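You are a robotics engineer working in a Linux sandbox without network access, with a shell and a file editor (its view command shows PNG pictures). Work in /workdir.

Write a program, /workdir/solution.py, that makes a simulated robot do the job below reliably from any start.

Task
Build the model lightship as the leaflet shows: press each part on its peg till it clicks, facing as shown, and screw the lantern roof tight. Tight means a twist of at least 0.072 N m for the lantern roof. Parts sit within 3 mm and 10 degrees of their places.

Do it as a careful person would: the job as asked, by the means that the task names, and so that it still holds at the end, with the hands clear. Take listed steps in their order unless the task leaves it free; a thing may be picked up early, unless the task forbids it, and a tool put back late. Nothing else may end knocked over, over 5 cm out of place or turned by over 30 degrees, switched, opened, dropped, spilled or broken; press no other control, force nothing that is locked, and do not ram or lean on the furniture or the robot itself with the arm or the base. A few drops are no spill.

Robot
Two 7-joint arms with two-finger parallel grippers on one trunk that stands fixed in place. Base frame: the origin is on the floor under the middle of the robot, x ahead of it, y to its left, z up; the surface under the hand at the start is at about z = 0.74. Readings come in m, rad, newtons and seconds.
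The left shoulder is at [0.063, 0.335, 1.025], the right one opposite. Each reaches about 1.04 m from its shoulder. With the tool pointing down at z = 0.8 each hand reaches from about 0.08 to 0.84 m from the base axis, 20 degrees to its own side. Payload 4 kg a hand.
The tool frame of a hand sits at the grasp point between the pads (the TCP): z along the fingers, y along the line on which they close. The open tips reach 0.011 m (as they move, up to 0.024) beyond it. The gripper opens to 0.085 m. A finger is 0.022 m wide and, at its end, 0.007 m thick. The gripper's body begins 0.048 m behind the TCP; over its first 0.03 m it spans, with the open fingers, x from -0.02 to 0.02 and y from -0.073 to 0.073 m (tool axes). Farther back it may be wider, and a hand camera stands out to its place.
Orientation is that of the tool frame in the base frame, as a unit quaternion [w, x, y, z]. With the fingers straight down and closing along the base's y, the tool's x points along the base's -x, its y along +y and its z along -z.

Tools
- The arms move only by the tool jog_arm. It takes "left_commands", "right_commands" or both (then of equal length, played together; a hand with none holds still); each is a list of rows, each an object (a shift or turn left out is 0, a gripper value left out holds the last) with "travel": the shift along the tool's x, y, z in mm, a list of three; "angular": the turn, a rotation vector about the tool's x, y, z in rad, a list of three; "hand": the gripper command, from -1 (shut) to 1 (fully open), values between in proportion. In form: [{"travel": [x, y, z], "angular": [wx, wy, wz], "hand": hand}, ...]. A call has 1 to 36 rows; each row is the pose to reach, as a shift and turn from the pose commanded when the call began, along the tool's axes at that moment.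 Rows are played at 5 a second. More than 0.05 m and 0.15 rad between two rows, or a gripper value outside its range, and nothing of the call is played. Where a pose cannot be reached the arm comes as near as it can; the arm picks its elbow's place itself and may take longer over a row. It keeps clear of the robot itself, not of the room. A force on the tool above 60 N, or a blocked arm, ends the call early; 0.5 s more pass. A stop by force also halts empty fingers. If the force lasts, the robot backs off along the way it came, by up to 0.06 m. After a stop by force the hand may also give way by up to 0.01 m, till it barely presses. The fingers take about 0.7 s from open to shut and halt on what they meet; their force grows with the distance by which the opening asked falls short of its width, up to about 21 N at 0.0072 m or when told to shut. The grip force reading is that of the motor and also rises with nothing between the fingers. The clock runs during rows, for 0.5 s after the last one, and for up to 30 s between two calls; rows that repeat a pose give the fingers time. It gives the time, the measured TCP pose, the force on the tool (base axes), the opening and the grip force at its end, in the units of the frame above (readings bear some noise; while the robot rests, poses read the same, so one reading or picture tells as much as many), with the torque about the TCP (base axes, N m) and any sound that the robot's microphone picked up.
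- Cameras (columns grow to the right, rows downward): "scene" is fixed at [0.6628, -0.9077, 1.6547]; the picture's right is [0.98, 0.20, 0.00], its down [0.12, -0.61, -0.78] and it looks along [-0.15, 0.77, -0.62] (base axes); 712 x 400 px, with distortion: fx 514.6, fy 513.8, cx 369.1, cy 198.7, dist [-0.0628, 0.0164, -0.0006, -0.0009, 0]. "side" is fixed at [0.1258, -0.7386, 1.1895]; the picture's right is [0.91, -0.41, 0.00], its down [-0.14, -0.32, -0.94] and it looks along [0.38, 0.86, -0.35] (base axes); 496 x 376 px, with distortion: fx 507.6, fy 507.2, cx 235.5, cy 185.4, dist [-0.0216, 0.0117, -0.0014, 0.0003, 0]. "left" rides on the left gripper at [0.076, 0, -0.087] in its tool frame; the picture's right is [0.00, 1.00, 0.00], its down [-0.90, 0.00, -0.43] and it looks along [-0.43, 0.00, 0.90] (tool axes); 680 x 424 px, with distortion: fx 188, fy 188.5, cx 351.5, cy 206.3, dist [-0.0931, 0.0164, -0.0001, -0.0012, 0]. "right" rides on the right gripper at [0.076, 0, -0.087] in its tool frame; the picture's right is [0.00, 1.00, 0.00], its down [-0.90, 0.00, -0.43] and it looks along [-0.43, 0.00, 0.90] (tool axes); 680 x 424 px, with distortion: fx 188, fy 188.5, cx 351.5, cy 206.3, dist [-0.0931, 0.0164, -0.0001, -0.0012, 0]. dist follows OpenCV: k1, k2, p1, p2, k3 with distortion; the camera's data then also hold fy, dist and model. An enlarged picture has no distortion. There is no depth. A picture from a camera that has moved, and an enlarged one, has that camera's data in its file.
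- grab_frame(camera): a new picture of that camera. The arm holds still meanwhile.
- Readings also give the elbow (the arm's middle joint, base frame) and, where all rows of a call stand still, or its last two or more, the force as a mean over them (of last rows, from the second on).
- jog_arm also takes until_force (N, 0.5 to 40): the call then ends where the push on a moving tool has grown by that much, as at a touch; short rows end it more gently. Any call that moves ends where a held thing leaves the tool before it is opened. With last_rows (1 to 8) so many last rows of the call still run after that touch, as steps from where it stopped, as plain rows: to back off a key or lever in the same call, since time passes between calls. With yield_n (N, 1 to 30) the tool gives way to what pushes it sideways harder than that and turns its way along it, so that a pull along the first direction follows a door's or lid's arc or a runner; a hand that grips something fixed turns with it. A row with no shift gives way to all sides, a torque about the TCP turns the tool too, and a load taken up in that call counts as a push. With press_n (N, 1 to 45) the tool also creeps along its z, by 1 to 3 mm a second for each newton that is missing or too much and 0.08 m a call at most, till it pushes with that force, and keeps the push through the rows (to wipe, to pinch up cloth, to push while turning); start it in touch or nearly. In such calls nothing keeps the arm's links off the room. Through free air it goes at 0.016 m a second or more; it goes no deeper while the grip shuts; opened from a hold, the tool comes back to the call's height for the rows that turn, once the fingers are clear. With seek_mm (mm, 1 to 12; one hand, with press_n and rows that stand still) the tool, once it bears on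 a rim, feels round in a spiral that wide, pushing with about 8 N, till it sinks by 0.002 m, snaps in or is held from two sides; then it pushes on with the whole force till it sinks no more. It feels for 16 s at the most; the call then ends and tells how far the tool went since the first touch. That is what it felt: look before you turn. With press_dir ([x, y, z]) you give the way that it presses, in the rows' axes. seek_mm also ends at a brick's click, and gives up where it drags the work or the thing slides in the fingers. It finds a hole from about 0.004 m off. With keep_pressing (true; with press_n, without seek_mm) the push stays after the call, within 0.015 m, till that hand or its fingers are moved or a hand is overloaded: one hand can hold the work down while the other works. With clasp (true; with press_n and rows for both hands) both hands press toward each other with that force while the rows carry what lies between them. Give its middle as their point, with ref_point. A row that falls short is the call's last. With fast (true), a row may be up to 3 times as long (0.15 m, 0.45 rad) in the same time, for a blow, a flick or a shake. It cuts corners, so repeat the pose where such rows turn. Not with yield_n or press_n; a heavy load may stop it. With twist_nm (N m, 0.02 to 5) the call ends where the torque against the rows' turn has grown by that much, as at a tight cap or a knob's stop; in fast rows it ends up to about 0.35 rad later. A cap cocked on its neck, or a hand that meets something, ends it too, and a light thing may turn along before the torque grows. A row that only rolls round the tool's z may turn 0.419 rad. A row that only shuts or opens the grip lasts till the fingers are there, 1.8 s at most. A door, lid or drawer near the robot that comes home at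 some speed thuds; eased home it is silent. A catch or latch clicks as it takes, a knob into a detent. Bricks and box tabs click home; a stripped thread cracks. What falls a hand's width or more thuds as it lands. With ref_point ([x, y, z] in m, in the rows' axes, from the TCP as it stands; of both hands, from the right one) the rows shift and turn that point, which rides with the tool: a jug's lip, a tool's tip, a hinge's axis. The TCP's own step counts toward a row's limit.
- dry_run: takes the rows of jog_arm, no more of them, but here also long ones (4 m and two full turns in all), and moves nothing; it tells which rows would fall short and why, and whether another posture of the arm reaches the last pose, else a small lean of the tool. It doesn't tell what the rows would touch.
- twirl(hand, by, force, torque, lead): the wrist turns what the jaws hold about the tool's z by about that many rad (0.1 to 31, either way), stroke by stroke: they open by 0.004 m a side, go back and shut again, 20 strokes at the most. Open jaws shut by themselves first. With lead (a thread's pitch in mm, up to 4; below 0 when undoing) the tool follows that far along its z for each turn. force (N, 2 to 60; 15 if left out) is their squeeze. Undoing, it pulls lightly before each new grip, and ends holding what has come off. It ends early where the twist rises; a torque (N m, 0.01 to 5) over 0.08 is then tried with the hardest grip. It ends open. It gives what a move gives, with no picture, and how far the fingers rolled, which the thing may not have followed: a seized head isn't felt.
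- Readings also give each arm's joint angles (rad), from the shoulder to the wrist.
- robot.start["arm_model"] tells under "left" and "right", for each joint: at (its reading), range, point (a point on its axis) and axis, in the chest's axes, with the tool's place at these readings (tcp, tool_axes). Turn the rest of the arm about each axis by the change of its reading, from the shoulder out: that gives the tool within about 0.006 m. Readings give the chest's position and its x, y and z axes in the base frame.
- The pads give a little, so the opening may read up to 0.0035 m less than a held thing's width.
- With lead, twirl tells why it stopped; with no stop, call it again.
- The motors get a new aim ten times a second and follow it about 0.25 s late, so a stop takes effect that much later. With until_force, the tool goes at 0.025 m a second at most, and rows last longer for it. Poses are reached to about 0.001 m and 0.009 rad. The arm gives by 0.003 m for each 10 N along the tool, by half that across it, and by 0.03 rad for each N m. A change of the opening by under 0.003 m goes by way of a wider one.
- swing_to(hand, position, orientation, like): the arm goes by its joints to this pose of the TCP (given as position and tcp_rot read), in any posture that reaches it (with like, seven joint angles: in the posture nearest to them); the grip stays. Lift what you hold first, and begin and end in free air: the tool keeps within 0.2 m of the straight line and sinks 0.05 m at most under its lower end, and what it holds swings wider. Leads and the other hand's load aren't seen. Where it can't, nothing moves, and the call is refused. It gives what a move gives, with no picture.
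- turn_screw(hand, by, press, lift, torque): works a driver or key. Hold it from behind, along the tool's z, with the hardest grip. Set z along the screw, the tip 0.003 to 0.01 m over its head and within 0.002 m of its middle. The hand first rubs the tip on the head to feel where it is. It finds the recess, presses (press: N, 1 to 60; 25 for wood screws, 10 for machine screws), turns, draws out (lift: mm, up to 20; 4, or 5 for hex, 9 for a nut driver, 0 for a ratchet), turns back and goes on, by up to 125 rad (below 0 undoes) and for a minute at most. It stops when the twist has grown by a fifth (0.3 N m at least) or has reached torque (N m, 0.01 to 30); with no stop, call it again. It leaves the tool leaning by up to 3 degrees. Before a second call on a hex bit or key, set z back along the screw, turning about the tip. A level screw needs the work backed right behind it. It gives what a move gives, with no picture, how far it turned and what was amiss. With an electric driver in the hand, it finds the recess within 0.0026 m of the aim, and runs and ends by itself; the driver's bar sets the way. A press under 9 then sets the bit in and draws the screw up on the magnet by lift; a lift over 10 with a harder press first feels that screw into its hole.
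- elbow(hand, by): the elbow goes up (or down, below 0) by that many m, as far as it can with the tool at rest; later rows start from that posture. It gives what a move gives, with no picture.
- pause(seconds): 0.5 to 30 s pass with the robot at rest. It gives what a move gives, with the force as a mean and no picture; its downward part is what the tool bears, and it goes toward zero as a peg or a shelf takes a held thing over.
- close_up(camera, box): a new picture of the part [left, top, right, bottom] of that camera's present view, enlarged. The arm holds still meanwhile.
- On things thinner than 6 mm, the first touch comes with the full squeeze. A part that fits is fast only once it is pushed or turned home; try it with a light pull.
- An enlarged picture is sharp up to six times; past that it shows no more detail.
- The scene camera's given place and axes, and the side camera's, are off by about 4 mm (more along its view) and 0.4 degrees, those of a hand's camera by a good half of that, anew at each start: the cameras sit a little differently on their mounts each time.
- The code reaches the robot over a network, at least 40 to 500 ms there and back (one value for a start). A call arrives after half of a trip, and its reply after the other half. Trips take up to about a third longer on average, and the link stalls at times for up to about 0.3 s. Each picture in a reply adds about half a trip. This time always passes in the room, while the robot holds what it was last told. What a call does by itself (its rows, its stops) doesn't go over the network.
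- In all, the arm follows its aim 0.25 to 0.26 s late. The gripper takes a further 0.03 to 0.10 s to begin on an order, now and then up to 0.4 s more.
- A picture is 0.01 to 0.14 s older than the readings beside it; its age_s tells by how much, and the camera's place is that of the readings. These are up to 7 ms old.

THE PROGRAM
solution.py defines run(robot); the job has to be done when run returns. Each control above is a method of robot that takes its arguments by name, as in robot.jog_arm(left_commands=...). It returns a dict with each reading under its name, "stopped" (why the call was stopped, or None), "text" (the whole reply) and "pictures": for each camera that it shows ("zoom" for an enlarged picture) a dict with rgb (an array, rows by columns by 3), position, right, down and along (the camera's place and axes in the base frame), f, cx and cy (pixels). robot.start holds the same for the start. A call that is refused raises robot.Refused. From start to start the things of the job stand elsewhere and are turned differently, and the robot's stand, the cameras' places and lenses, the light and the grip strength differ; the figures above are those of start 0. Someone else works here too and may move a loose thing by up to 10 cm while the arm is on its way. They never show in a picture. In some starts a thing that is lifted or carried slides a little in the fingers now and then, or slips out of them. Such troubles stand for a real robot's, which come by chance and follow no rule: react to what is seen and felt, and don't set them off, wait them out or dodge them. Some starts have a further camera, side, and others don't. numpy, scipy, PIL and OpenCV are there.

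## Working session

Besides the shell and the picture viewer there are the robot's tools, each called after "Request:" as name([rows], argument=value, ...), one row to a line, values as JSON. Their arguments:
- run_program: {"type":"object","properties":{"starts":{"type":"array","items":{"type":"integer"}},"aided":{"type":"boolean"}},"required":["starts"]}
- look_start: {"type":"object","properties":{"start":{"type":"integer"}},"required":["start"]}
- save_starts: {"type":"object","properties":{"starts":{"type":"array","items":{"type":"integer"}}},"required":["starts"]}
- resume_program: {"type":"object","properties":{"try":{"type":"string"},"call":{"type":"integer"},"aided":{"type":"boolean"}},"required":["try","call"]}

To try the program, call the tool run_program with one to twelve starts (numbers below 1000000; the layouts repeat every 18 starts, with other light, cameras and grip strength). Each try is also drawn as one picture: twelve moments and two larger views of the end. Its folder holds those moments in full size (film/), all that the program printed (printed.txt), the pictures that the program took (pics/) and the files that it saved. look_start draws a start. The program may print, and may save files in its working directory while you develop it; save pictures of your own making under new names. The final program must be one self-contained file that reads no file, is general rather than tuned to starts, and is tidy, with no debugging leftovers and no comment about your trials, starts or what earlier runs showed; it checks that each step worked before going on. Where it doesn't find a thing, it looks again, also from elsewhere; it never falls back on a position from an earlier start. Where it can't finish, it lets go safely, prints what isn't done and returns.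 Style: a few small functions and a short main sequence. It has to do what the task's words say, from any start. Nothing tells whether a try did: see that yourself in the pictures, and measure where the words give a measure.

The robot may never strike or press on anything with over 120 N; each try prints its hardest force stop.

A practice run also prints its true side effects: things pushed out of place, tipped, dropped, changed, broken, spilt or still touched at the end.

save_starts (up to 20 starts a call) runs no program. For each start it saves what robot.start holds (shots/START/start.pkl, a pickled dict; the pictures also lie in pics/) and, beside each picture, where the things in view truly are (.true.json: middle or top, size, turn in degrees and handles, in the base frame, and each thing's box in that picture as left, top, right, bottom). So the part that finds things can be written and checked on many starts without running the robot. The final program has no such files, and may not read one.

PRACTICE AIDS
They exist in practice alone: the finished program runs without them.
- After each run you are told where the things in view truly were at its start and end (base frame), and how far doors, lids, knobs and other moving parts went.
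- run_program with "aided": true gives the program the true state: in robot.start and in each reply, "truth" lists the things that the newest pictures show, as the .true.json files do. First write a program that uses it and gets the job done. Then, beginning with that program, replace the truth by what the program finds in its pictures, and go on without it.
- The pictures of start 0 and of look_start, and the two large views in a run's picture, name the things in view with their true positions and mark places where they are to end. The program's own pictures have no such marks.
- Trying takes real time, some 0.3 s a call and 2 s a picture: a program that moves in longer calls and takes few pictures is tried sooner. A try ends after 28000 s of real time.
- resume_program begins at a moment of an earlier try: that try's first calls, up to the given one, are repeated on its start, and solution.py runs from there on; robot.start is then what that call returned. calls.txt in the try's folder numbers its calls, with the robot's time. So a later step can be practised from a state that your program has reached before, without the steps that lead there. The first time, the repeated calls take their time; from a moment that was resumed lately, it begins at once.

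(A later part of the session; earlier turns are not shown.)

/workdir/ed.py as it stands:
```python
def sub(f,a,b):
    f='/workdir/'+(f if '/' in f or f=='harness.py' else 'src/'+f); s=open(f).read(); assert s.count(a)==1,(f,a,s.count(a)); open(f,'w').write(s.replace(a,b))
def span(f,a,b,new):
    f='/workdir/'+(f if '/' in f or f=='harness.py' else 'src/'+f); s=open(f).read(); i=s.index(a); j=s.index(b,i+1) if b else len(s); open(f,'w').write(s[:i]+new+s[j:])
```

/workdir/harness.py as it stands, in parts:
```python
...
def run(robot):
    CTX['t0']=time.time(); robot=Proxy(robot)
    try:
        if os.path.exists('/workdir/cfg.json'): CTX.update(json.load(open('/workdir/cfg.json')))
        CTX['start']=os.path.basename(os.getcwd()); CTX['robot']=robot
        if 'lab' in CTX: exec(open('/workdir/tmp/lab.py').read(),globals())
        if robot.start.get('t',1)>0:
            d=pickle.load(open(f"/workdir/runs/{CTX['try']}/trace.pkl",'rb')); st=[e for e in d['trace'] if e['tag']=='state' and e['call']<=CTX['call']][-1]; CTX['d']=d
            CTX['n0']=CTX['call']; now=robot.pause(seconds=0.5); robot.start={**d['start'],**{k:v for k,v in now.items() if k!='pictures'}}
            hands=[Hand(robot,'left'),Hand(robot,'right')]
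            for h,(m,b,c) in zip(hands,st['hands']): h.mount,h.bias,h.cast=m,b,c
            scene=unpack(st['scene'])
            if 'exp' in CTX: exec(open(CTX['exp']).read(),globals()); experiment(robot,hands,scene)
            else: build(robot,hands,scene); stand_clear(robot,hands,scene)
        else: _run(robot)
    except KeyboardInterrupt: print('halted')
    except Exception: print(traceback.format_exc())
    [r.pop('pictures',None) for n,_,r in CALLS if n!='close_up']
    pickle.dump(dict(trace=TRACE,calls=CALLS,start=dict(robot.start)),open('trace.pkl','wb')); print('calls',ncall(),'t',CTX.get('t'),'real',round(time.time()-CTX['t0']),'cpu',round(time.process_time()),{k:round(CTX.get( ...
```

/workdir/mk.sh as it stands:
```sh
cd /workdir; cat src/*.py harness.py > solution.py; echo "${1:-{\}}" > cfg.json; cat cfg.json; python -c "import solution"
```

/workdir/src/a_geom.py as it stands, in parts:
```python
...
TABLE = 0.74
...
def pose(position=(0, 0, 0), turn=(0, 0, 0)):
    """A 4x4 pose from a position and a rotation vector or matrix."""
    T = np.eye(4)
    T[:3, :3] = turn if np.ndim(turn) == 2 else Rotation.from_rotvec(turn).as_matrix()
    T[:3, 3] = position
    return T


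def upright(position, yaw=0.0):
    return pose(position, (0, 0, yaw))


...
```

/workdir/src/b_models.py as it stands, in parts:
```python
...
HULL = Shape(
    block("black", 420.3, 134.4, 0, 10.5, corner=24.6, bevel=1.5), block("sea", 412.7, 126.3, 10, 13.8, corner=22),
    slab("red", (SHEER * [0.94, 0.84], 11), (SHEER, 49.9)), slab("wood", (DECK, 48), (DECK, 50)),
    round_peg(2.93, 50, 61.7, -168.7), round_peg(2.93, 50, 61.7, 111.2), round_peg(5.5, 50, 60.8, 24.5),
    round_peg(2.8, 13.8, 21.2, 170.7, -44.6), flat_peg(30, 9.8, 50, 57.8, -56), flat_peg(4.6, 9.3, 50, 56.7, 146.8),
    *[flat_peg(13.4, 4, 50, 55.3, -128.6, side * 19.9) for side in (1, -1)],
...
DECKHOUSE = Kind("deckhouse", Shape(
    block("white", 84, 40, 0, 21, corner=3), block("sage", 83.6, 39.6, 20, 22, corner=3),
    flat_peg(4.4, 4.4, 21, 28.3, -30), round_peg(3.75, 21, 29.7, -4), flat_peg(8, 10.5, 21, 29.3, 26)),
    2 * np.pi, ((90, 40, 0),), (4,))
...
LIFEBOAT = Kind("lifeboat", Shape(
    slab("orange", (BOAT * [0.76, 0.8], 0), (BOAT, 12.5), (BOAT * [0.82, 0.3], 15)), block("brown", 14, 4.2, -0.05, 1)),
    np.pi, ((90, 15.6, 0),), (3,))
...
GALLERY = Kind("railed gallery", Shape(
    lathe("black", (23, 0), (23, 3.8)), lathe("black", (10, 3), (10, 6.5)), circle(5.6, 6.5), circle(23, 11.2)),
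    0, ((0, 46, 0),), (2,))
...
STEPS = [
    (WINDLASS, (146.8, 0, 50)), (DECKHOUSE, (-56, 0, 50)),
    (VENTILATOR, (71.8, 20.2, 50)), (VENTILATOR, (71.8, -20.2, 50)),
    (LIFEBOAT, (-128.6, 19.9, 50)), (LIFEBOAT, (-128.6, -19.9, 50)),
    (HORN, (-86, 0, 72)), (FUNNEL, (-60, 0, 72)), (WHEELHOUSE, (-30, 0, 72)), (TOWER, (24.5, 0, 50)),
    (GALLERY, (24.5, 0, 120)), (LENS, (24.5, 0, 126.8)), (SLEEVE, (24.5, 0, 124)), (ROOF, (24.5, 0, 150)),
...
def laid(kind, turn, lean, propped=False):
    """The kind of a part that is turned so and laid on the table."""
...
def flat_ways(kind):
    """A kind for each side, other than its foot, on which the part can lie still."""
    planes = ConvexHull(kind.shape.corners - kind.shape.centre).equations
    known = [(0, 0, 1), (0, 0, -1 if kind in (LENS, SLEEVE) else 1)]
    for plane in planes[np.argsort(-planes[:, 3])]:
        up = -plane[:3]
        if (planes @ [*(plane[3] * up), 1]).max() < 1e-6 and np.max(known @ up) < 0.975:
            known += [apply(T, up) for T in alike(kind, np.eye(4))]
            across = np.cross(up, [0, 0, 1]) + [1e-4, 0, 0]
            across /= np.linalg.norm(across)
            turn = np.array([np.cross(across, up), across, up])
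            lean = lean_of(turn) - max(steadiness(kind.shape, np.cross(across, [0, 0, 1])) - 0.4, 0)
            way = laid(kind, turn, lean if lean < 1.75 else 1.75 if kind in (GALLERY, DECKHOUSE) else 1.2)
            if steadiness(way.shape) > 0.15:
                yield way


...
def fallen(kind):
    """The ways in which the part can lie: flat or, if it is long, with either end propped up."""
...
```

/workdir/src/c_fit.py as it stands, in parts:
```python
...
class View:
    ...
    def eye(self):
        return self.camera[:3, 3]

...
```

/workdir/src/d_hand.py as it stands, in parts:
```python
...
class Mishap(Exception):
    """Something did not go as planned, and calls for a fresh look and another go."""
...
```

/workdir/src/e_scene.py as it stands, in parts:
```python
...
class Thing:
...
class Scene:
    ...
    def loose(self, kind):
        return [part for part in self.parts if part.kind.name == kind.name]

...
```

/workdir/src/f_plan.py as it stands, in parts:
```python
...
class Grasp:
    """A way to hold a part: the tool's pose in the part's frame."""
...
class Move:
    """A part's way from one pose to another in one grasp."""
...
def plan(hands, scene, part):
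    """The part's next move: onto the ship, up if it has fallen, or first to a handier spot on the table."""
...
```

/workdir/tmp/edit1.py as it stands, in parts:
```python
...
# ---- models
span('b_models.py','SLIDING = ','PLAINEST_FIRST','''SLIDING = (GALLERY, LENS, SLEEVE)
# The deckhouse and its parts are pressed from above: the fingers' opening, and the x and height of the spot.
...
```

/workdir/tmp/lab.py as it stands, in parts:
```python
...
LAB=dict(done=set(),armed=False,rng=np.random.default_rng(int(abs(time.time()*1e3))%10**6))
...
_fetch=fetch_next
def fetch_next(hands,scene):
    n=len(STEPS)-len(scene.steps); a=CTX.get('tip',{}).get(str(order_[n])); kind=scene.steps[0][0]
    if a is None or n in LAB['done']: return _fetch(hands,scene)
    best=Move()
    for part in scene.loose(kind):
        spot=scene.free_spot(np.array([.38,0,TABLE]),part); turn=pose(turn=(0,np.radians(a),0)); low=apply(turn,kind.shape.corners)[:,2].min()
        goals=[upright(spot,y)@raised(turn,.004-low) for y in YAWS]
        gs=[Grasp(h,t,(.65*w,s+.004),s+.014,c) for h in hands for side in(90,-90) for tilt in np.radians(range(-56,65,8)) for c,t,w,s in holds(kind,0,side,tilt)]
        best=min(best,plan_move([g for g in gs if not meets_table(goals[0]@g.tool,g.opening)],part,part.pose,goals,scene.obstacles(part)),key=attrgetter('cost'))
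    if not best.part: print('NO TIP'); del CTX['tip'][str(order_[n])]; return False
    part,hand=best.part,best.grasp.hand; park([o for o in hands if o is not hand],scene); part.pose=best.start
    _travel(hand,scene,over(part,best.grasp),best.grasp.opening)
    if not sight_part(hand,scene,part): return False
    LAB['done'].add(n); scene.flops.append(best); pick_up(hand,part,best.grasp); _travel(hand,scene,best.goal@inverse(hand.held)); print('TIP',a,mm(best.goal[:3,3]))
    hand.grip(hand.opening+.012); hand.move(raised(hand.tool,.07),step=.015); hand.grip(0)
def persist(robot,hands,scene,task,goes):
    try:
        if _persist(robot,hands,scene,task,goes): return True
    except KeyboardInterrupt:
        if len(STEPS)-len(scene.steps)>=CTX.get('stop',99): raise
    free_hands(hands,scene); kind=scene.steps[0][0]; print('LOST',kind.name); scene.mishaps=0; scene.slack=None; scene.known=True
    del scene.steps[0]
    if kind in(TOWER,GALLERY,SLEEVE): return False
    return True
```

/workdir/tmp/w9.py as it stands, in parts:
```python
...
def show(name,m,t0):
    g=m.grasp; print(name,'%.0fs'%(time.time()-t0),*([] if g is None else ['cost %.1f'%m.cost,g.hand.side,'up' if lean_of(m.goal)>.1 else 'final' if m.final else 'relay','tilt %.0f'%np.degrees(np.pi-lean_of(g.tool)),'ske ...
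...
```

```bash
cd /workdir; for r in 36 37; do grep -v "finds .*\(sleeve \[\|windlass\)\|located\|tuck\|elbow  {\|^   \(load\|grip\|above\|push\|ship \|swing\|after\)" runs/032_start$r/printed.txt | cut -c1-150 | head -42; echo; done
```

```text
ORDER [4, -5, 2, -3, 14]
   scene ship [552.9 110.2] -87.6 wall 0.526 missing [] fallen [] t 53.0 real 110
NO TIP
== 0 lifeboat call 42 t 53.0 real 111 left final cost 1.6 tilt 0.0 w [15.6 29.6] head 49.5 -87.6 at [359.9 369.3]
   pre 9.9 d [0.6 0.5] 0.9 vs true [-0.5 0.8 0.5] 0.5
the fingers missed the lifeboat
   TRUE [('[379.0 310.0 747.0]', 0), ('[332.0 -18.0 747.0]', 0)]
   finds 0.74 lifeboat [331.3 -17.3 740.0] 0.70 lifeboat [377.7 310.5 740.0] 0.40 ('lifeboat', 0) [378.3 312.3 740.0] 0.40 ('lifeboat', 1) [330.7 -18.
   scene ship [552.9 110.3] -87.6 wall 0.526 missing [] fallen [] t 138.6 real 240
== 0 lifeboat call 92 t 138.6 real 241 left final cost 2.7 tilt 0.0 w [15.6 22.6] head -109.6 -87.6 at [331.3 -17.3]
   pre 8.6 5.3(way 1) 3.8(way 2) 3.4(way 0) d [0.6 -0.5] 1.5 vs true [-0.1 0.3 0.5] -0.1
DROP at [566.9 254.6 125.8]
the lifeboat slipped out of the fingers
   TRUE [('[379.0 310.0 747.0]', 0), ('[554.0 242.0 797.0]', 0)]
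   finds 0.56 lifeboat [378.2 310.8 740.0] 0.48 lifeboat [552.8 242.2 790.0] 0.38 ('lifeboat', 0) [377.4 311.1 740.0] 0.37 ('lifeboat', 2) [377.6 310.
   finds 0.28 beacon lens [487.1 -233.6 740.0] 0.15 ('beacon lens', 0) [486.5 -236.1 740.0]
   scene ship [552.9 110.3] -87.6 wall 0.526 missing [] fallen [('lifeboat', '[552.8 242.2 790.0]')] t 242.4 real 373
== 0 lifeboat call 148 t 242.4 real 381 left RELAY cost 25.8 tilt 8.0 w [28.8 42.8] head 54.4 -35.0 at [552.8 242.2]
   pre 6.7 5.8(way 3) 4.9(way 2) 4.7(way 0) d [0.7 -0.1] -0.2 vs true [-0.5 0.2 0.5] -0.8
   down None [0.9 0.4 -0.3] F [-0.6, 0.3, 2.0]  
== 0 lifeboat call 169 t 312.5 real 450 left final cost 1.3 tilt 0.0 w [15.6 29.6] head -0.0 -87.6 at [321.0 29.9]
   pre 8.1 5.7(way 0) 4.6(way 1) 4.5(way 2) d [-1.8 1.0] -29.8 vs true [0.3 -0.1 0.5] 0.2
== 0 lifeboat call 174 t 321.1 real 461 left final cost 2.3 tilt 0.0 w [15.6 29.6] head -29.8 -87.6 at [319.3 30.9]
   pre 6.9 5.1(way 1) 4.3(way 2) 3.7(way 0) d [-0.3 -0.4] 0.3 vs true [-0.0 -0.5 0.5] 0.5
== 1 lifeboat call 198 t 364.5 real 518 left final cost 8.3 tilt 32.0 w [15.6 29.6] head 43.9 -87.6 at [378.2 310.8]
   pre 6.7 4.3(way 0) 4.1(way 1) 3.4(way 2) d [0.7 0.3] -0.7 vs true [-0.1 1.1 0.5] 0.3
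== 2 ventilator call 252 t 445.5 real 636 left final cost 0.5 tilt 0.0 w [13.6 27.6] head -87.8 2.2 at [379.9 -20.0]
   pre 7.2 3.3 2.1(way 0) 2.0(way 4) d [0.5 0.6] 0.1 vs true [-0.9 0.7 -0.2] 0.3
PLANT [479.7 -24.8 740.0] -94.4 40.0
the ventilator slipped out of the fingers
   TRUE [('[467.0 -2.0 747.0]', 90), ('[298.0 302.0 757.0]', 0)]
   finds 0.49 ('ventilator', 0) [465.7 -0.8 740.0] 0.42 ventilator [297.5 302.7 740.0] 0.41 ('ventilator', 2) [466.0 -1.0 740.0] 0.38 ('ventilator', 1
   scene ship [552.8 110.6] -87.6 wall 0.526 missing [] fallen [(('ventilator', 0), '[465.7 -0.8 740.0]')] t 532.5 real 774
== 2 ventilator call 312 t 532.5 real 788 left final cost 4.8 tilt 8.0 w [13.6 27.6] head 57.4 2.4 at [297.5 302.7]
   pre 4.9 2.3(way 0) 1.8(way 4) d [-0.4 -1.2] -0.5 vs true [-0.6 -0.7 -0.2] -0.1
== 3 ventilator call 335 t 602.8 real 874 right RELAY cost 22.0 tilt 0.0 w [15.5 22.5] head 76.2 60.0 at [465.7 -0.8]
   pre 7.4(way 0) 6.5(way 0) 4.7(way 2) 4.0(way 1) d [0.4 0.0] -0.4 vs true [-1.2 0.3 0.9] -90.1 TILT 90
   down None [-0.4 -0.8 -0.8] F [-0.1, 0.4, 0.9]  
== 3 ventilator call 358 t 659.9 real 938 left RELAY cost 13.7 tilt 32.0 w [15.5 29.5] head 60.0 -150.0 at [320.4 -20.7]
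   pre 7.9(way 0) 6.9(way 0) 4.8(way 1) 3.8(way 3) d [-0.0 0.2] -0.1 vs true [-1.2 0.6 0.9] -90.1 TILT 90
   down None [-0.4 -0.2 -1.2] F [0.5, 0.4, -0.5]  snap
== 3 ventilator call 386 t 717.5 real 1012 left final cost 0.7 tilt 0.0 w [13.6 27.6] head -60.0 2.5 at [326.0 -16.4]

ORDER [-9, 10, 11, 12, 13]
   scene ship [506.0 9.1] -91.0 wall 0.478 missing [] fallen [] t 55.9 real 115
== 0 light tower call 42 t 55.9 real 115 left final cost 0.1 tilt 0.0 w [24.5 38.5] head -45.0 -31.0 at [349.9 77.3]
   pre 12.8 d [-0.3 0.4] -0.0 vs true [-0.3 0.8 0.5]
NO TIP
== 1 railed gallery call 68 t 117.2 real 191 left final cost 0.1 tilt 0.0 w [46.0 60.0] head -45.0 -30.9 at [386.2 14.0]
   pre 11.3 d [-0.3 0.5] 0.0 vs true [-1.1 0.5 -0.4]
DROP at [421.0 6.9 175.7]
   ! 81 jog_arm  {'heard': 'thud'}
the railed gallery slipped out of the fingers
   TRUE [('[393.0 16.0 746.0]', 0)]
   finds 0.53 railed gallery [392.4 16.1 740.0] 0.52 ('railed gallery', 0) [392.4 16.2 740.0]
   scene ship [505.9 9.0] -91.0 wall 0.478 missing [] fallen [] t 188.2 real 303
== 1 railed gallery call 123 t 188.2 real 303 right final cost 0.3 tilt 0.0 w [46.0 60.0] head 45.0 29.0 at [392.4 16.1]
   pre 9.8 6.9(way 0) d [-0.2 -0.3] 0.0 vs true [-0.8 -0.2 -0.4]
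== 2 beacon lens call 150 t 262.5 real 376 right final cost 2.7 tilt 0.0 w [15.6 29.6] head 45.0 29.2 at [353.1 -68.9]
   pre 7.4 3.4(way 0) 1.7(way 0) d [-0.2 -0.0] 0.0 vs true [-0.1 0.1 0.6]
PLANT [428.8 -86.9 740.0] 92.2 35.3
the beacon lens slipped out of the fingers
   TRUE [('[387.0 -63.0 747.0]', 90)]
   finds 0.68 ('beacon lens', 0) [387.1 -63.7 740.0] 0.25 beacon lens [388.8 -61.9 740.0] 0.21 beacon lens [385.9 -65.4 740.0]
   scene ship [505.9 9.1] -91.0 wall 0.478 missing [] fallen [(('beacon lens', 0), '[387.1 -63.7 740.0]')] t 348.5 real 504
== 2 beacon lens call 211 t 348.5 real 512 right RELAY cost 16.1 tilt 0.0 w [15.7 29.7] head 42.9 60.0 at [387.1 -63.7]
   pre 7.7(way 0) 6.3(way 0) 3.9 2.8 d [-0.6 0.3] -0.5 vs true [-0.5 -0.4 0.9] -89.6 TILT 90
   down None [0.1 0.2 -0.1] F [0.5, 0.5, 0.3]  
== 2 beacon lens call 233 t 419.1 real 598 left RELAY cost 11.7 tilt 32.0 w [15.7 29.7] head -120.0 60.0 at [359.8 40.2]
   pre 6.8(way 0) 6.0(way 0) 4.1 1.8(way 0) d [0.3 0.0] -0.3 vs true [0.1 0.2 0.9] 89.7 TILT 90
   down None [-0.2 -0.2 -0.2] F [0.2, -0.1, 0.1]  snapthud
== 2 beacon lens call 263 t 478.0 real 671 left final cost 2.7 tilt 0.0 w [15.6 29.6] head -45.0 -31.0 at [356.2 33.0]
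   pre 6.8 3.0(way 0) d [-1.1 -1.5] -0.0 vs true [-1.0 0.5 0.6]
== 3 lantern sleeve call 292 t 526.1 real 733 right final cost 0.6 tilt 0.0 w [25.0 39.0] head 15.0 29.1 at [371.7 -228.5]
   pre 9.9 3.4(way 0) d [-0.7 -1.0] -0.0 vs true [-0.0 0.5 -0.0]
PLANT [422.8 -66.1 740.0] 95.9 35.9
the lantern sleeve slipped out of the fingers
   TRUE [('[414.0 -60.0 753.0]', 0)]
   scene ship [506.0 9.0] -91.0 wall 0.478 missing [] fallen [] t 617.3 real 862
== 3 lantern sleeve call 356 t 617.3 real 863 left final cost 1.6 tilt 0.0 w [25.0 39.0] head 180.0 -31.0 at [414.7 -58.3]
   pre 8.4 3.6(way 0) d [-0.6 -1.5] -0.0 vs true [0.1 0.2 0.0]
== 4 lantern roof call 388 t 695.6 real 944 right final cost 0.1 tilt 0.0 w [29.6 43.6] head 15.0 29.1 at [608.2 -196.1]
   pre 9.4 5.7(way 1) 5.3(way 0) d [-0.6 -0.5] -0.0 vs true [-0.4 0.4 -0.0]
PLANT [421.0 -75.3 740.0] 99.0 36.0
the lantern roof slipped out of the fingers
```

```bash
cd /workdir; export OMP_NUM_THREADS=1 OPENBLAS_NUM_THREADS=1; cat > tmp/ed1.py <<'E'
from ed import *
sub('b_models.py','lean if lean < 1.75 else 1.75 if kind in (GALLERY, DECKHOUSE) else 1.2','lean if lean < 1.75 else {GALLERY: 1.9, DECKHOUSE: 1.75}.get(kind, 1.2)')
span('tmp/lab.py','    best=Move()\n','def persist(robot','''    if 'way' not in LAB:
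        part=LAB['part']=min(scene.loose(kind),key=lambda p:np.linalg.norm(p.pose[:2,3]-[.4,0]))
        way=LAB['way']=replace(laid(kind,np.eye(3),np.radians(a)),period=kind.period); part.kind,part.shape=way,way.shape; fallen(kind).append(way)
    part,way=LAB['part'],LAB['way']; keep=scene.parts; scene.ways=lambda k:[way]; scene.loose=lambda k:[part]
    try: _fetch(hands,scene)
    finally: del scene.ways,scene.loose
    if part.kind is way: return False
    fallen(kind).remove(way); del LAB['way']; LAB['done'].add(n); scene.flops.append(Move(part=Thing(HULL,None,DECKHOUSE),start=np.eye(4),grasp=Grasp(None,np.eye(4),0,0,0))); raise Mishap('TIPPED')
''')
E
PYTHONPATH=. python tmp/ed1.py; timeout 300 python tmp/w9.py gallery; cat > tmp/w10.py <<'E'
exec(open('tmp/w9.py').read().split('names=')[0])
for kind,a in((GALLERY,109),(LIFEBOAT,105),(LIFEBOAT,112)):
    w=replace(laid(kind,np.eye(3),np.radians(a)),period=kind.period); sc.steps=[s for s in STEPS if s[0] is kind]
    p=Thing(w.shape,upright((.41,.1,TABLE),.3),w); sc.parts.append(p); t0=time.time(); show(kind.name,plan(hands,sc,p),t0); sc.parts.pop()
E
timeout 250 python tmp/w10.py
```

```text
[0.556 0.114 0.74 ]
railed gallery 0 free 3s cost 29.5 left up tilt 56 skew 0 tip [ 0.  0. 10.] 60
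railed gallery 0 along 8s cost 36.1 left relay tilt 0 skew 0 tip [-0.  0. -0.] 60
railed gallery 0 across 8s cost 36.1 left relay tilt 0 skew 0 tip [-0.  0. -0.] 60
[0.556 0.114 0.74 ]
railed gallery 2s cost 21.4 left up tilt 56 skew 0 tip [ 0.  0. 10.] 60
lifeboat 9s cost 27.2 left relay tilt 0 skew 0 tip [ 0. -0.  3.] 30
lifeboat 3s cost 37.6 left relay tilt 0 skew 0 tip [ 0. -0.  3.] 30
```

```bash
cd /workdir; export OMP_NUM_THREADS=1 OPENBLAS_NUM_THREADS=1; sed -i 's/{GALLERY: 1.9, DECKHOUSE: 1.75}.get(kind, 1.2)/1.83 if kind in (GALLERY, DECKHOUSE) else 1.2/' src/b_models.py; timeout 300 python tmp/w9.py gallery,deckhouse | grep free; rm -f tmp/labturn; bash mk.sh '{"halt":4,"cap":1800,"tip":{"10":105,"4":105},"lab":[[-9,10],[4,-5]]}'
```

```text
deckhouse 0 free 1s
deckhouse 1 free 1s
deckhouse 2 free 5s cost 19.0 left up tilt 32 skew 0 tip [26.  0.  7.] 55
railed gallery 0 free 4s cost 19.6 left up tilt 56 skew 0 tip [-2.  0. 10.] 60
{"halt":4,"cap":1800,"tip":{"10":105,"4":105},"lab":[[-9,10],[4,-5]]}
```

Request:
run_program(starts=[39,40], aided=true)

```text
start 39: the program ran to its end; ended at 639 s after 326 calls; force stops 0; side effects: none; picture: runs/033_start39/film.png
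truly, at the start (base frame, m): lightship hull middle [0.685, 0.033, 0.771], turned -91.0 degrees; railed gallery middle [0.47, -0.008, 0.746], turned 67.0 degrees; beacon lens middle [0.584, -0.122, 0.749], turned -41.0 degrees; lantern sleeve middle [0.432, -0.092, 0.753], turned 161.0 degrees; deckhouse middle [0.55, 0.119, 0.755], turned -86.0 degrees; windlass middle [0.653, 0.273, 0.75], turned 4.0 degrees; lifeboat middle [0.471, 0.411, 0.747], turned -33.0 degrees; lifeboat middle [0.633, 0.327, 0.747], turned 43.0 degrees; ventilator middle [0.456, 0.355, 0.757], turned -64.0 degrees; ventilator middle [0.577, -0.06, 0.757], turned 45.0 degrees; wheelhouse middle [0.579, 0.014, 0.751], turned 12.0 degrees; ship funnel middle [0.561, 0.237, 0.761], turned 75.0 degrees; fog horn middle [0.697, 0.363, 0.757], turned -78.0 degrees; light tower middle [0.552, 0.323, 0.793], turned 100.0 degrees; lantern roof middle [0.49, -0.212, 0.752], turned 137.0 degrees; mast middle [0.643, -0.24, 0.8], turned -90.0 degrees
truly, at the end (base frame, m): lightship hull middle [0.685, 0.033, 0.771], turned -91.0 degrees; railed gallery middle [0.47, -0.008, 0.746], turned 67.0 degrees; beacon lens middle [0.584, -0.122, 0.749], turned -41.0 degrees; lantern sleeve middle [0.432, -0.092, 0.753], turned 161.0 degrees; deckhouse middle [0.55, 0.119, 0.755], turned -86.0 degrees; windlass middle [0.653, 0.273, 0.75], turned 4.0 degrees; lifeboat middle [0.706, 0.161, 0.798], turned 90.0 degrees; lifeboat middle [0.666, 0.161, 0.798], turned 90.0 degrees; ventilator middle [0.456, 0.355, 0.757], turned -64.0 degrees; ventilator middle [0.577, -0.06, 0.757], turned 45.0 degrees; wheelhouse middle [0.579, 0.014, 0.751], turned 12.0 degrees; ship funnel middle [0.561, 0.237, 0.761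], turned 75.0 degrees; fog horn middle [0.697, 0.363, 0.757], turned -78.0 degrees; light tower middle [0.552, 0.323, 0.793], turned 100.0 degrees; lantern roof middle [0.49, -0.212, 0.752], turned 137.0 degrees; mast middle [0.643, -0.24, 0.8], turned -90.0 degrees
7.6] like 0.16 open [14.5] vs true [-0.7 -2.5 -1.3] -0.5 TILT 91
the lifeboat has slid in the fingers
   down None [-0.2 -0.3 -0.2] F [0.2, 0.0, 0.8]  snap
== 1 lifeboat call 241 t 467.8 real 676 left final cost 0.6 tilt 0.0 w [15.6 29.6] head -15.0 -90.5 at [469.8 219.8]
   pre 4.5 4.2(way 0) 2.8(way 4) 2.7(way 1) d [1.5 1.5] -0.9 vs true [4.3 -0.6 0.5] -0.9 TILT 85
   grip [15.4] off [0.6 0.4 -0.4] F [-0.2, 0.6, 0.2]
   load d [-3.2 -1.3 -0.0] [0.0 0.0 -102.8] like 0.07 open [15.4] vs true [0.8 -1.0 -0.5] -5.7 TILT 87
   load d [1.1 0.1 -0.0] [0.0 0.0 55.5] like 0.16 open [15.4] vs true [1.4 2.6 -0.1] -2.6 TILT 87
the lifeboat has slid in the fingers
   down None [0.0 -0.9 -0.4] F [0.4, -0.3, -0.1]  snap
== 1 lifeboat call 267 t 518.5 real 745 left final cost 0.6 tilt 0.0 w [15.6 29.6] head -15.0 -90.5 at [469.8 219.0]
   pre 4.6(way 0) 4.5 2.8(way 2) 2.8(way 4) d [-0.6 2.4] -87.6 vs true [0.3 0.7 0.7] -89.6 TILT 85
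== 1 lifeboat call 272 t 526.0 real 758 left RELAY cost 7.5 tilt 24.0 w [44.8 58.8] head 77.4 -75.0 at [469.2 221.4]
   ! 276 elbow  {'left hand out of reach, approached as far as the arm can': 'row 1'}
   pre 5.7(way 0) 5.0(way 0) 4.2 2.8(way 4) d [0.5 -0.6] -0.1 vs true [0.8 0.1 0.7] -89.7 TILT 85
   grip [45.0] off [0.1 0.5 -1.0] F [0.6, 0.5, -0.7]
   load d [-0.1 0.1 0.0] [0.0 -0.1 3.8] like 0.49 open [45.0] vs true [0.8 0.0 0.7] -89.5 TILT 85
   down None [0.0 -0.3 2.1] F [0.3, 0.0, 1.3]  snap
== 1 lifeboat call 294 t 579.4 real 823 left final cost 0.8 tilt 0.0 w [15.6 29.6] head -75.0 -90.5 at [471.4 73.6]
   pre 12.1 7.5(way 4) 5.8(way 2) 4.7(way 0) d [2.2 -4.3] 86.0 vs true [0.7 0.3 0.5] 0.0
== 1 lifeboat call 299 t 587.9 real 838 left final cost 0.8 tilt 0.0 w [15.6 29.6] head 11.0 -90.5 at [473.7 69.3]
   pre 9.5 5.8(way 4) 4.4(way 1) 4.0(way 2) d [0.3 0.5] 0.1 vs true [0.9 0.9 0.5] 0.1
   grip [14.8] off [0.7 -1.0 0.7] F [0.1, 0.7, 1.5]
   load d [0.8 -1.2 -0.0] [0.0 -0.2 5.3] like 0.58 open [14.8] vs true [2.0 0.8 -0.5] 0.4
   load d [-0.4 -0.0 -0.0] [0.0 -0.1 -12.0] like 0.73 open [14.8] vs true [0.3 0.3 0.4] -0.4
   ship d [-0.5 -0.2] like 0.63 peg [-0.2 0.1 -0.0] sup 0.55
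   above (0, 0) [0.2 0.6 6.4] F [-0.6, 0.1, 0.1]  
   push 6 [0.8 -0.5 1.0] F [1.3, -2.8, 0.8] free 
   push 10 [0.9 -0.1 0.1] F [1.2, -2.4, -0.1]  snap
   after like 0.84 dz [-1.2] 0.90 vs true [-0.1 0.4 -0.5] -0.4
halted
calls 326 t 638.4 real 907 cpu 157 {'jog_arm': 559, 'close_up': 91, 'pause': 40, 'twirl': 0, 'swing_to': 57, 'elbow': 6} max elbow y 0.388

start 40: the program ran to its end; ended at 264 s after 156 calls; force stops 0; side effects: none; picture: runs/033_start40/film.png
truly, at the start (base frame, m): lightship hull middle [0.522, 0.056, 0.771], turned -90.0 degrees; railed gallery middle [0.345, -0.2, 0.746], turned 52.0 degrees; beacon lens middle [0.38, 0.088, 0.749], turned -174.0 degrees; lantern sleeve middle [0.419, -0.106, 0.753], turned -58.0 degrees; deckhouse middle [0.366, 0.391, 0.755], turned -105.0 degrees; windlass middle [0.54, 0.394, 0.75], turned 166.0 degrees; lifeboat middle [0.313, -0.034, 0.747], turned -135.0 degrees; lifeboat middle [0.649, 0.327, 0.747], turned -24.0 degrees; ventilator middle [0.355, 0.26, 0.757], turned 111.0 degrees; ventilator middle [0.531, 0.316, 0.757], turned -19.0 degrees; wheelhouse middle [0.329, 0.086, 0.751], turned -61.0 degrees; ship funnel middle [0.388, 0.149, 0.761], turned -48.0 degrees; fog horn middle [0.403, 0.298, 0.757], turned 155.0 degrees; light tower middle [0.32, 0.308, 0.793], turned -42.0 degrees; lantern roof middle [0.361, -0.099, 0.752], turned 167.0 degrees; mast middle [0.493, -0.19, 0.8], turned -90.0 degrees
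truly, at the end (base frame, m): lightship hull middle [0.522, 0.055, 0.771], turned -90.0 degrees; railed gallery middle [0.522, 0.03, 0.866], turned 81.0 degrees; beacon lens middle [0.38, 0.088, 0.749], turned -174.0 degrees; lantern sleeve middle [0.419, -0.106, 0.753], turned -58.0 degrees; deckhouse middle [0.366, 0.391, 0.755], turned -105.0 degrees; windlass middle [0.54, 0.394, 0.75], turned 166.0 degrees; lifeboat middle [0.313, -0.034, 0.747], turned -135.0 degrees; lifeboat middle [0.649, 0.327, 0.747], turned -24.0 degrees; ventilator middle [0.355, 0.26, 0.757], turned 111.0 degrees; ventilator middle [0.531, 0.316, 0.757], turned -19.0 degrees; wheelhouse middle [0.329, 0.086, 0.751], turned -61.0 degrees; ship funnel middle [0.388, 0.149, 0.761], turned -48.0 degrees; fog horn middle [0.403, 0.298, 0.757], turned 155.0 degrees; light tower middle [0.522, 0.03, 0.844], turned -72.0 degrees; lantern roof middle [0.361, -0.099, 0.752], turned 167.0 degrees; mast middle [0.493, -0.19, 0.8], turned -90.0 degrees
2
   scene ship [522.2 55.4] -90.2 wall 0.526 missing [] fallen [] t 53.7 real 94
== 0 light tower call 42 t 53.7 real 94 left final cost 2.1 tilt 8.0 w [24.5 38.5] head 0.0 -30.2 at [320.0 308.4]
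   pre 9.9 d [-0.5 -0.1] 0.0 vs true [-0.6 0.2 0.5]
   grip [25.3] off [0.0 0.6 -2.5] F [-0.2, -0.5, -0.4]
   load d [-0.6 0.6 0.0] [0.6 -0.9 -0.0] like 0.60 open [25.3] vs true [-1.3 0.8 -0.5]
   swing d [0.2 -0.0 0.0] -0.2 like 0.57
   load d [0.1 -0.0 0.0] [-0.3 -0.9 -0.0] like 0.56 open [25.3] vs true [-0.4 0.8 0.2]
   ship d [0.3 -0.2] like 0.53 peg [-0.2 0.1 0.0] sup 0.49
   above (0, 0) [0.5 -0.2 12.5] F [-0.1, 0.2, -1.5]  
   push 6 [-0.8 0.3 5.8] F [-1.9, 0.0, -0.7] free 
   push 10 [-1.0 0.3 -0.3] F [-0.5, 0.2, 0.2]  snap
   after like 0.51 dz [1.4] 0.57 vs true [0.5 0.7 -0.5]
== 1 railed gallery call 67 t 113.8 real 169 right RELAY cost 23.4 tilt 0.0 w [46.0 60.0] head 30.0 45.0 at [344.4 -199.5]
   pre 12.1(way 4) 9.5(way 4) d [-0.0 -0.4] 0.0 vs true [-0.6 0.2 -0.4]
   grip [45.3] off [0.3 -0.4 0.5] F [-0.3, 0.0, -0.3]
   load d [-0.4 -0.1 0.0] [0.1 0.0 -0.0] like 0.54 open [45.3] vs true [-0.9 0.9 -0.4]
DROP at [380.8 -32.2 169.0]
   ! 83 jog_arm  {'heard': 'thud'}
the railed gallery slipped out of the fingers
   located 0.62
   TRUE [('[397.0 21.0 746.0]', 0)]
   finds 0.64 railed gallery [397.1 22.1 740.0] 0.56 ('railed gallery', 0) [397.2 21.9 740.0] 0.43 ('railed gallery', 4) [397.1 22.0 740.0]
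   finds 0.28 lantern sleeve [418.6 -104.7 740.0] 0.13 ('lantern sleeve', 0) [419.0 -103.1 740.0]
   scene ship [522.2 55.3] -90.2 wall 0.526 missing [] fallen [] t 194.2 real 306
== 1 railed gallery call 125 t 194.2 real 306 left final cost 0.1 tilt 0.0 w [46.0 60.0] head -45.0 -30.2 at [397.1 22.1]
   pre 12.4 8.0(way 4) 7.4(way 0) d [0.2 -0.4] -0.0 vs true [0.3 0.6 -0.4]
   grip [45.3] off [0.4 -0.2 -0.4] F [-0.4, 0.1, 0.8]
   load d [0.0 0.1 0.0] [-0.0 0.1 -0.0] like 0.46 open [45.3] vs true [0.4 0.7 -0.4]
   load d [0.0 0.1 -0.0] [-0.1 -0.2 0.0] like 0.46 open [45.3] vs true [-0.1 0.7 -0.6]
   ship d [0.3 0.2] like 0.55 peg [-0.2 0.1 0.0] sup 0.50
   above (0, 0) [0.4 0.3 39.1] F [-0.2, 0.3, -0.2]  
   push 6 [-0.2 -1.6 30.4] F [0.3, -0.3, -0.1] free 
   above (0, 0) [-0.1 -0.1 7.4] F [-0.2, 0.4, 0.3]  
   push 6 [0.5 0.4 0.0] F [0.0, 0.0, -1.4] free 
   after like 0.51 dz [-0.7] 0.52 vs true [0.3 1.0 -0.4]
halted
calls 156 t 264.1 real 391 cpu 58 {'jog_arm': 241, 'close_up': 54, 'pause': 15, 'twirl': 0, 'swing_to': 23, 'elbow': 0} max elbow y 0.3542
```

```bash
cd /workdir && ls && wc -l src/*.py && cat mk.sh && cat cfg.json && ls runs | tail -20
```

```text
allfake.sh
ba.py
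cfg.json
colours.py
dev.py
ed.py
exp1.py
exp2.py
exp3.py
fake.py
fit3.py
fit3b.py
fithull.py
fithull2.py
fitparts.py
harness.py
lay.py
lg.sh
lib0.py
mk.sh
mkfound.py
mont.py
pads.py
pfit.py
pics
runfake.py
runs
short.sh
shots
solution.py
src
src_old1
src_old2
src_old3
src_old4
src_old5
start0
tground.py
tmp
tplan.py
tsearch.py
v
  176 src/a_geom.py
  191 src/b_models.py
  272 src/c_fit.py
  172 src/d_hand.py
  205 src/e_scene.py
  202 src/f_plan.py
  117 src/g_look.py
  212 src/h_work.py
   49 src/z_main.py
 1596 total
cd /workdir; cat src/*.py harness.py > solution.py; echo "${1:-{\}}" > cfg.json; cat cfg.json; python -c "import solution"
{"halt":4,"cap":1800,"tip":{"10":105,"4":105},"lab":[[-9,10],[4,-5]]}
024_start61
025_start62
025_start63
025_start64
025_start65
026_start30
026_start31
027_start32
027_start33
029_start158
029_start194
029_start32
029_start34
030_start33
031_start34
031_start35
032_start36
032_start37
033_start39
033_start40
```

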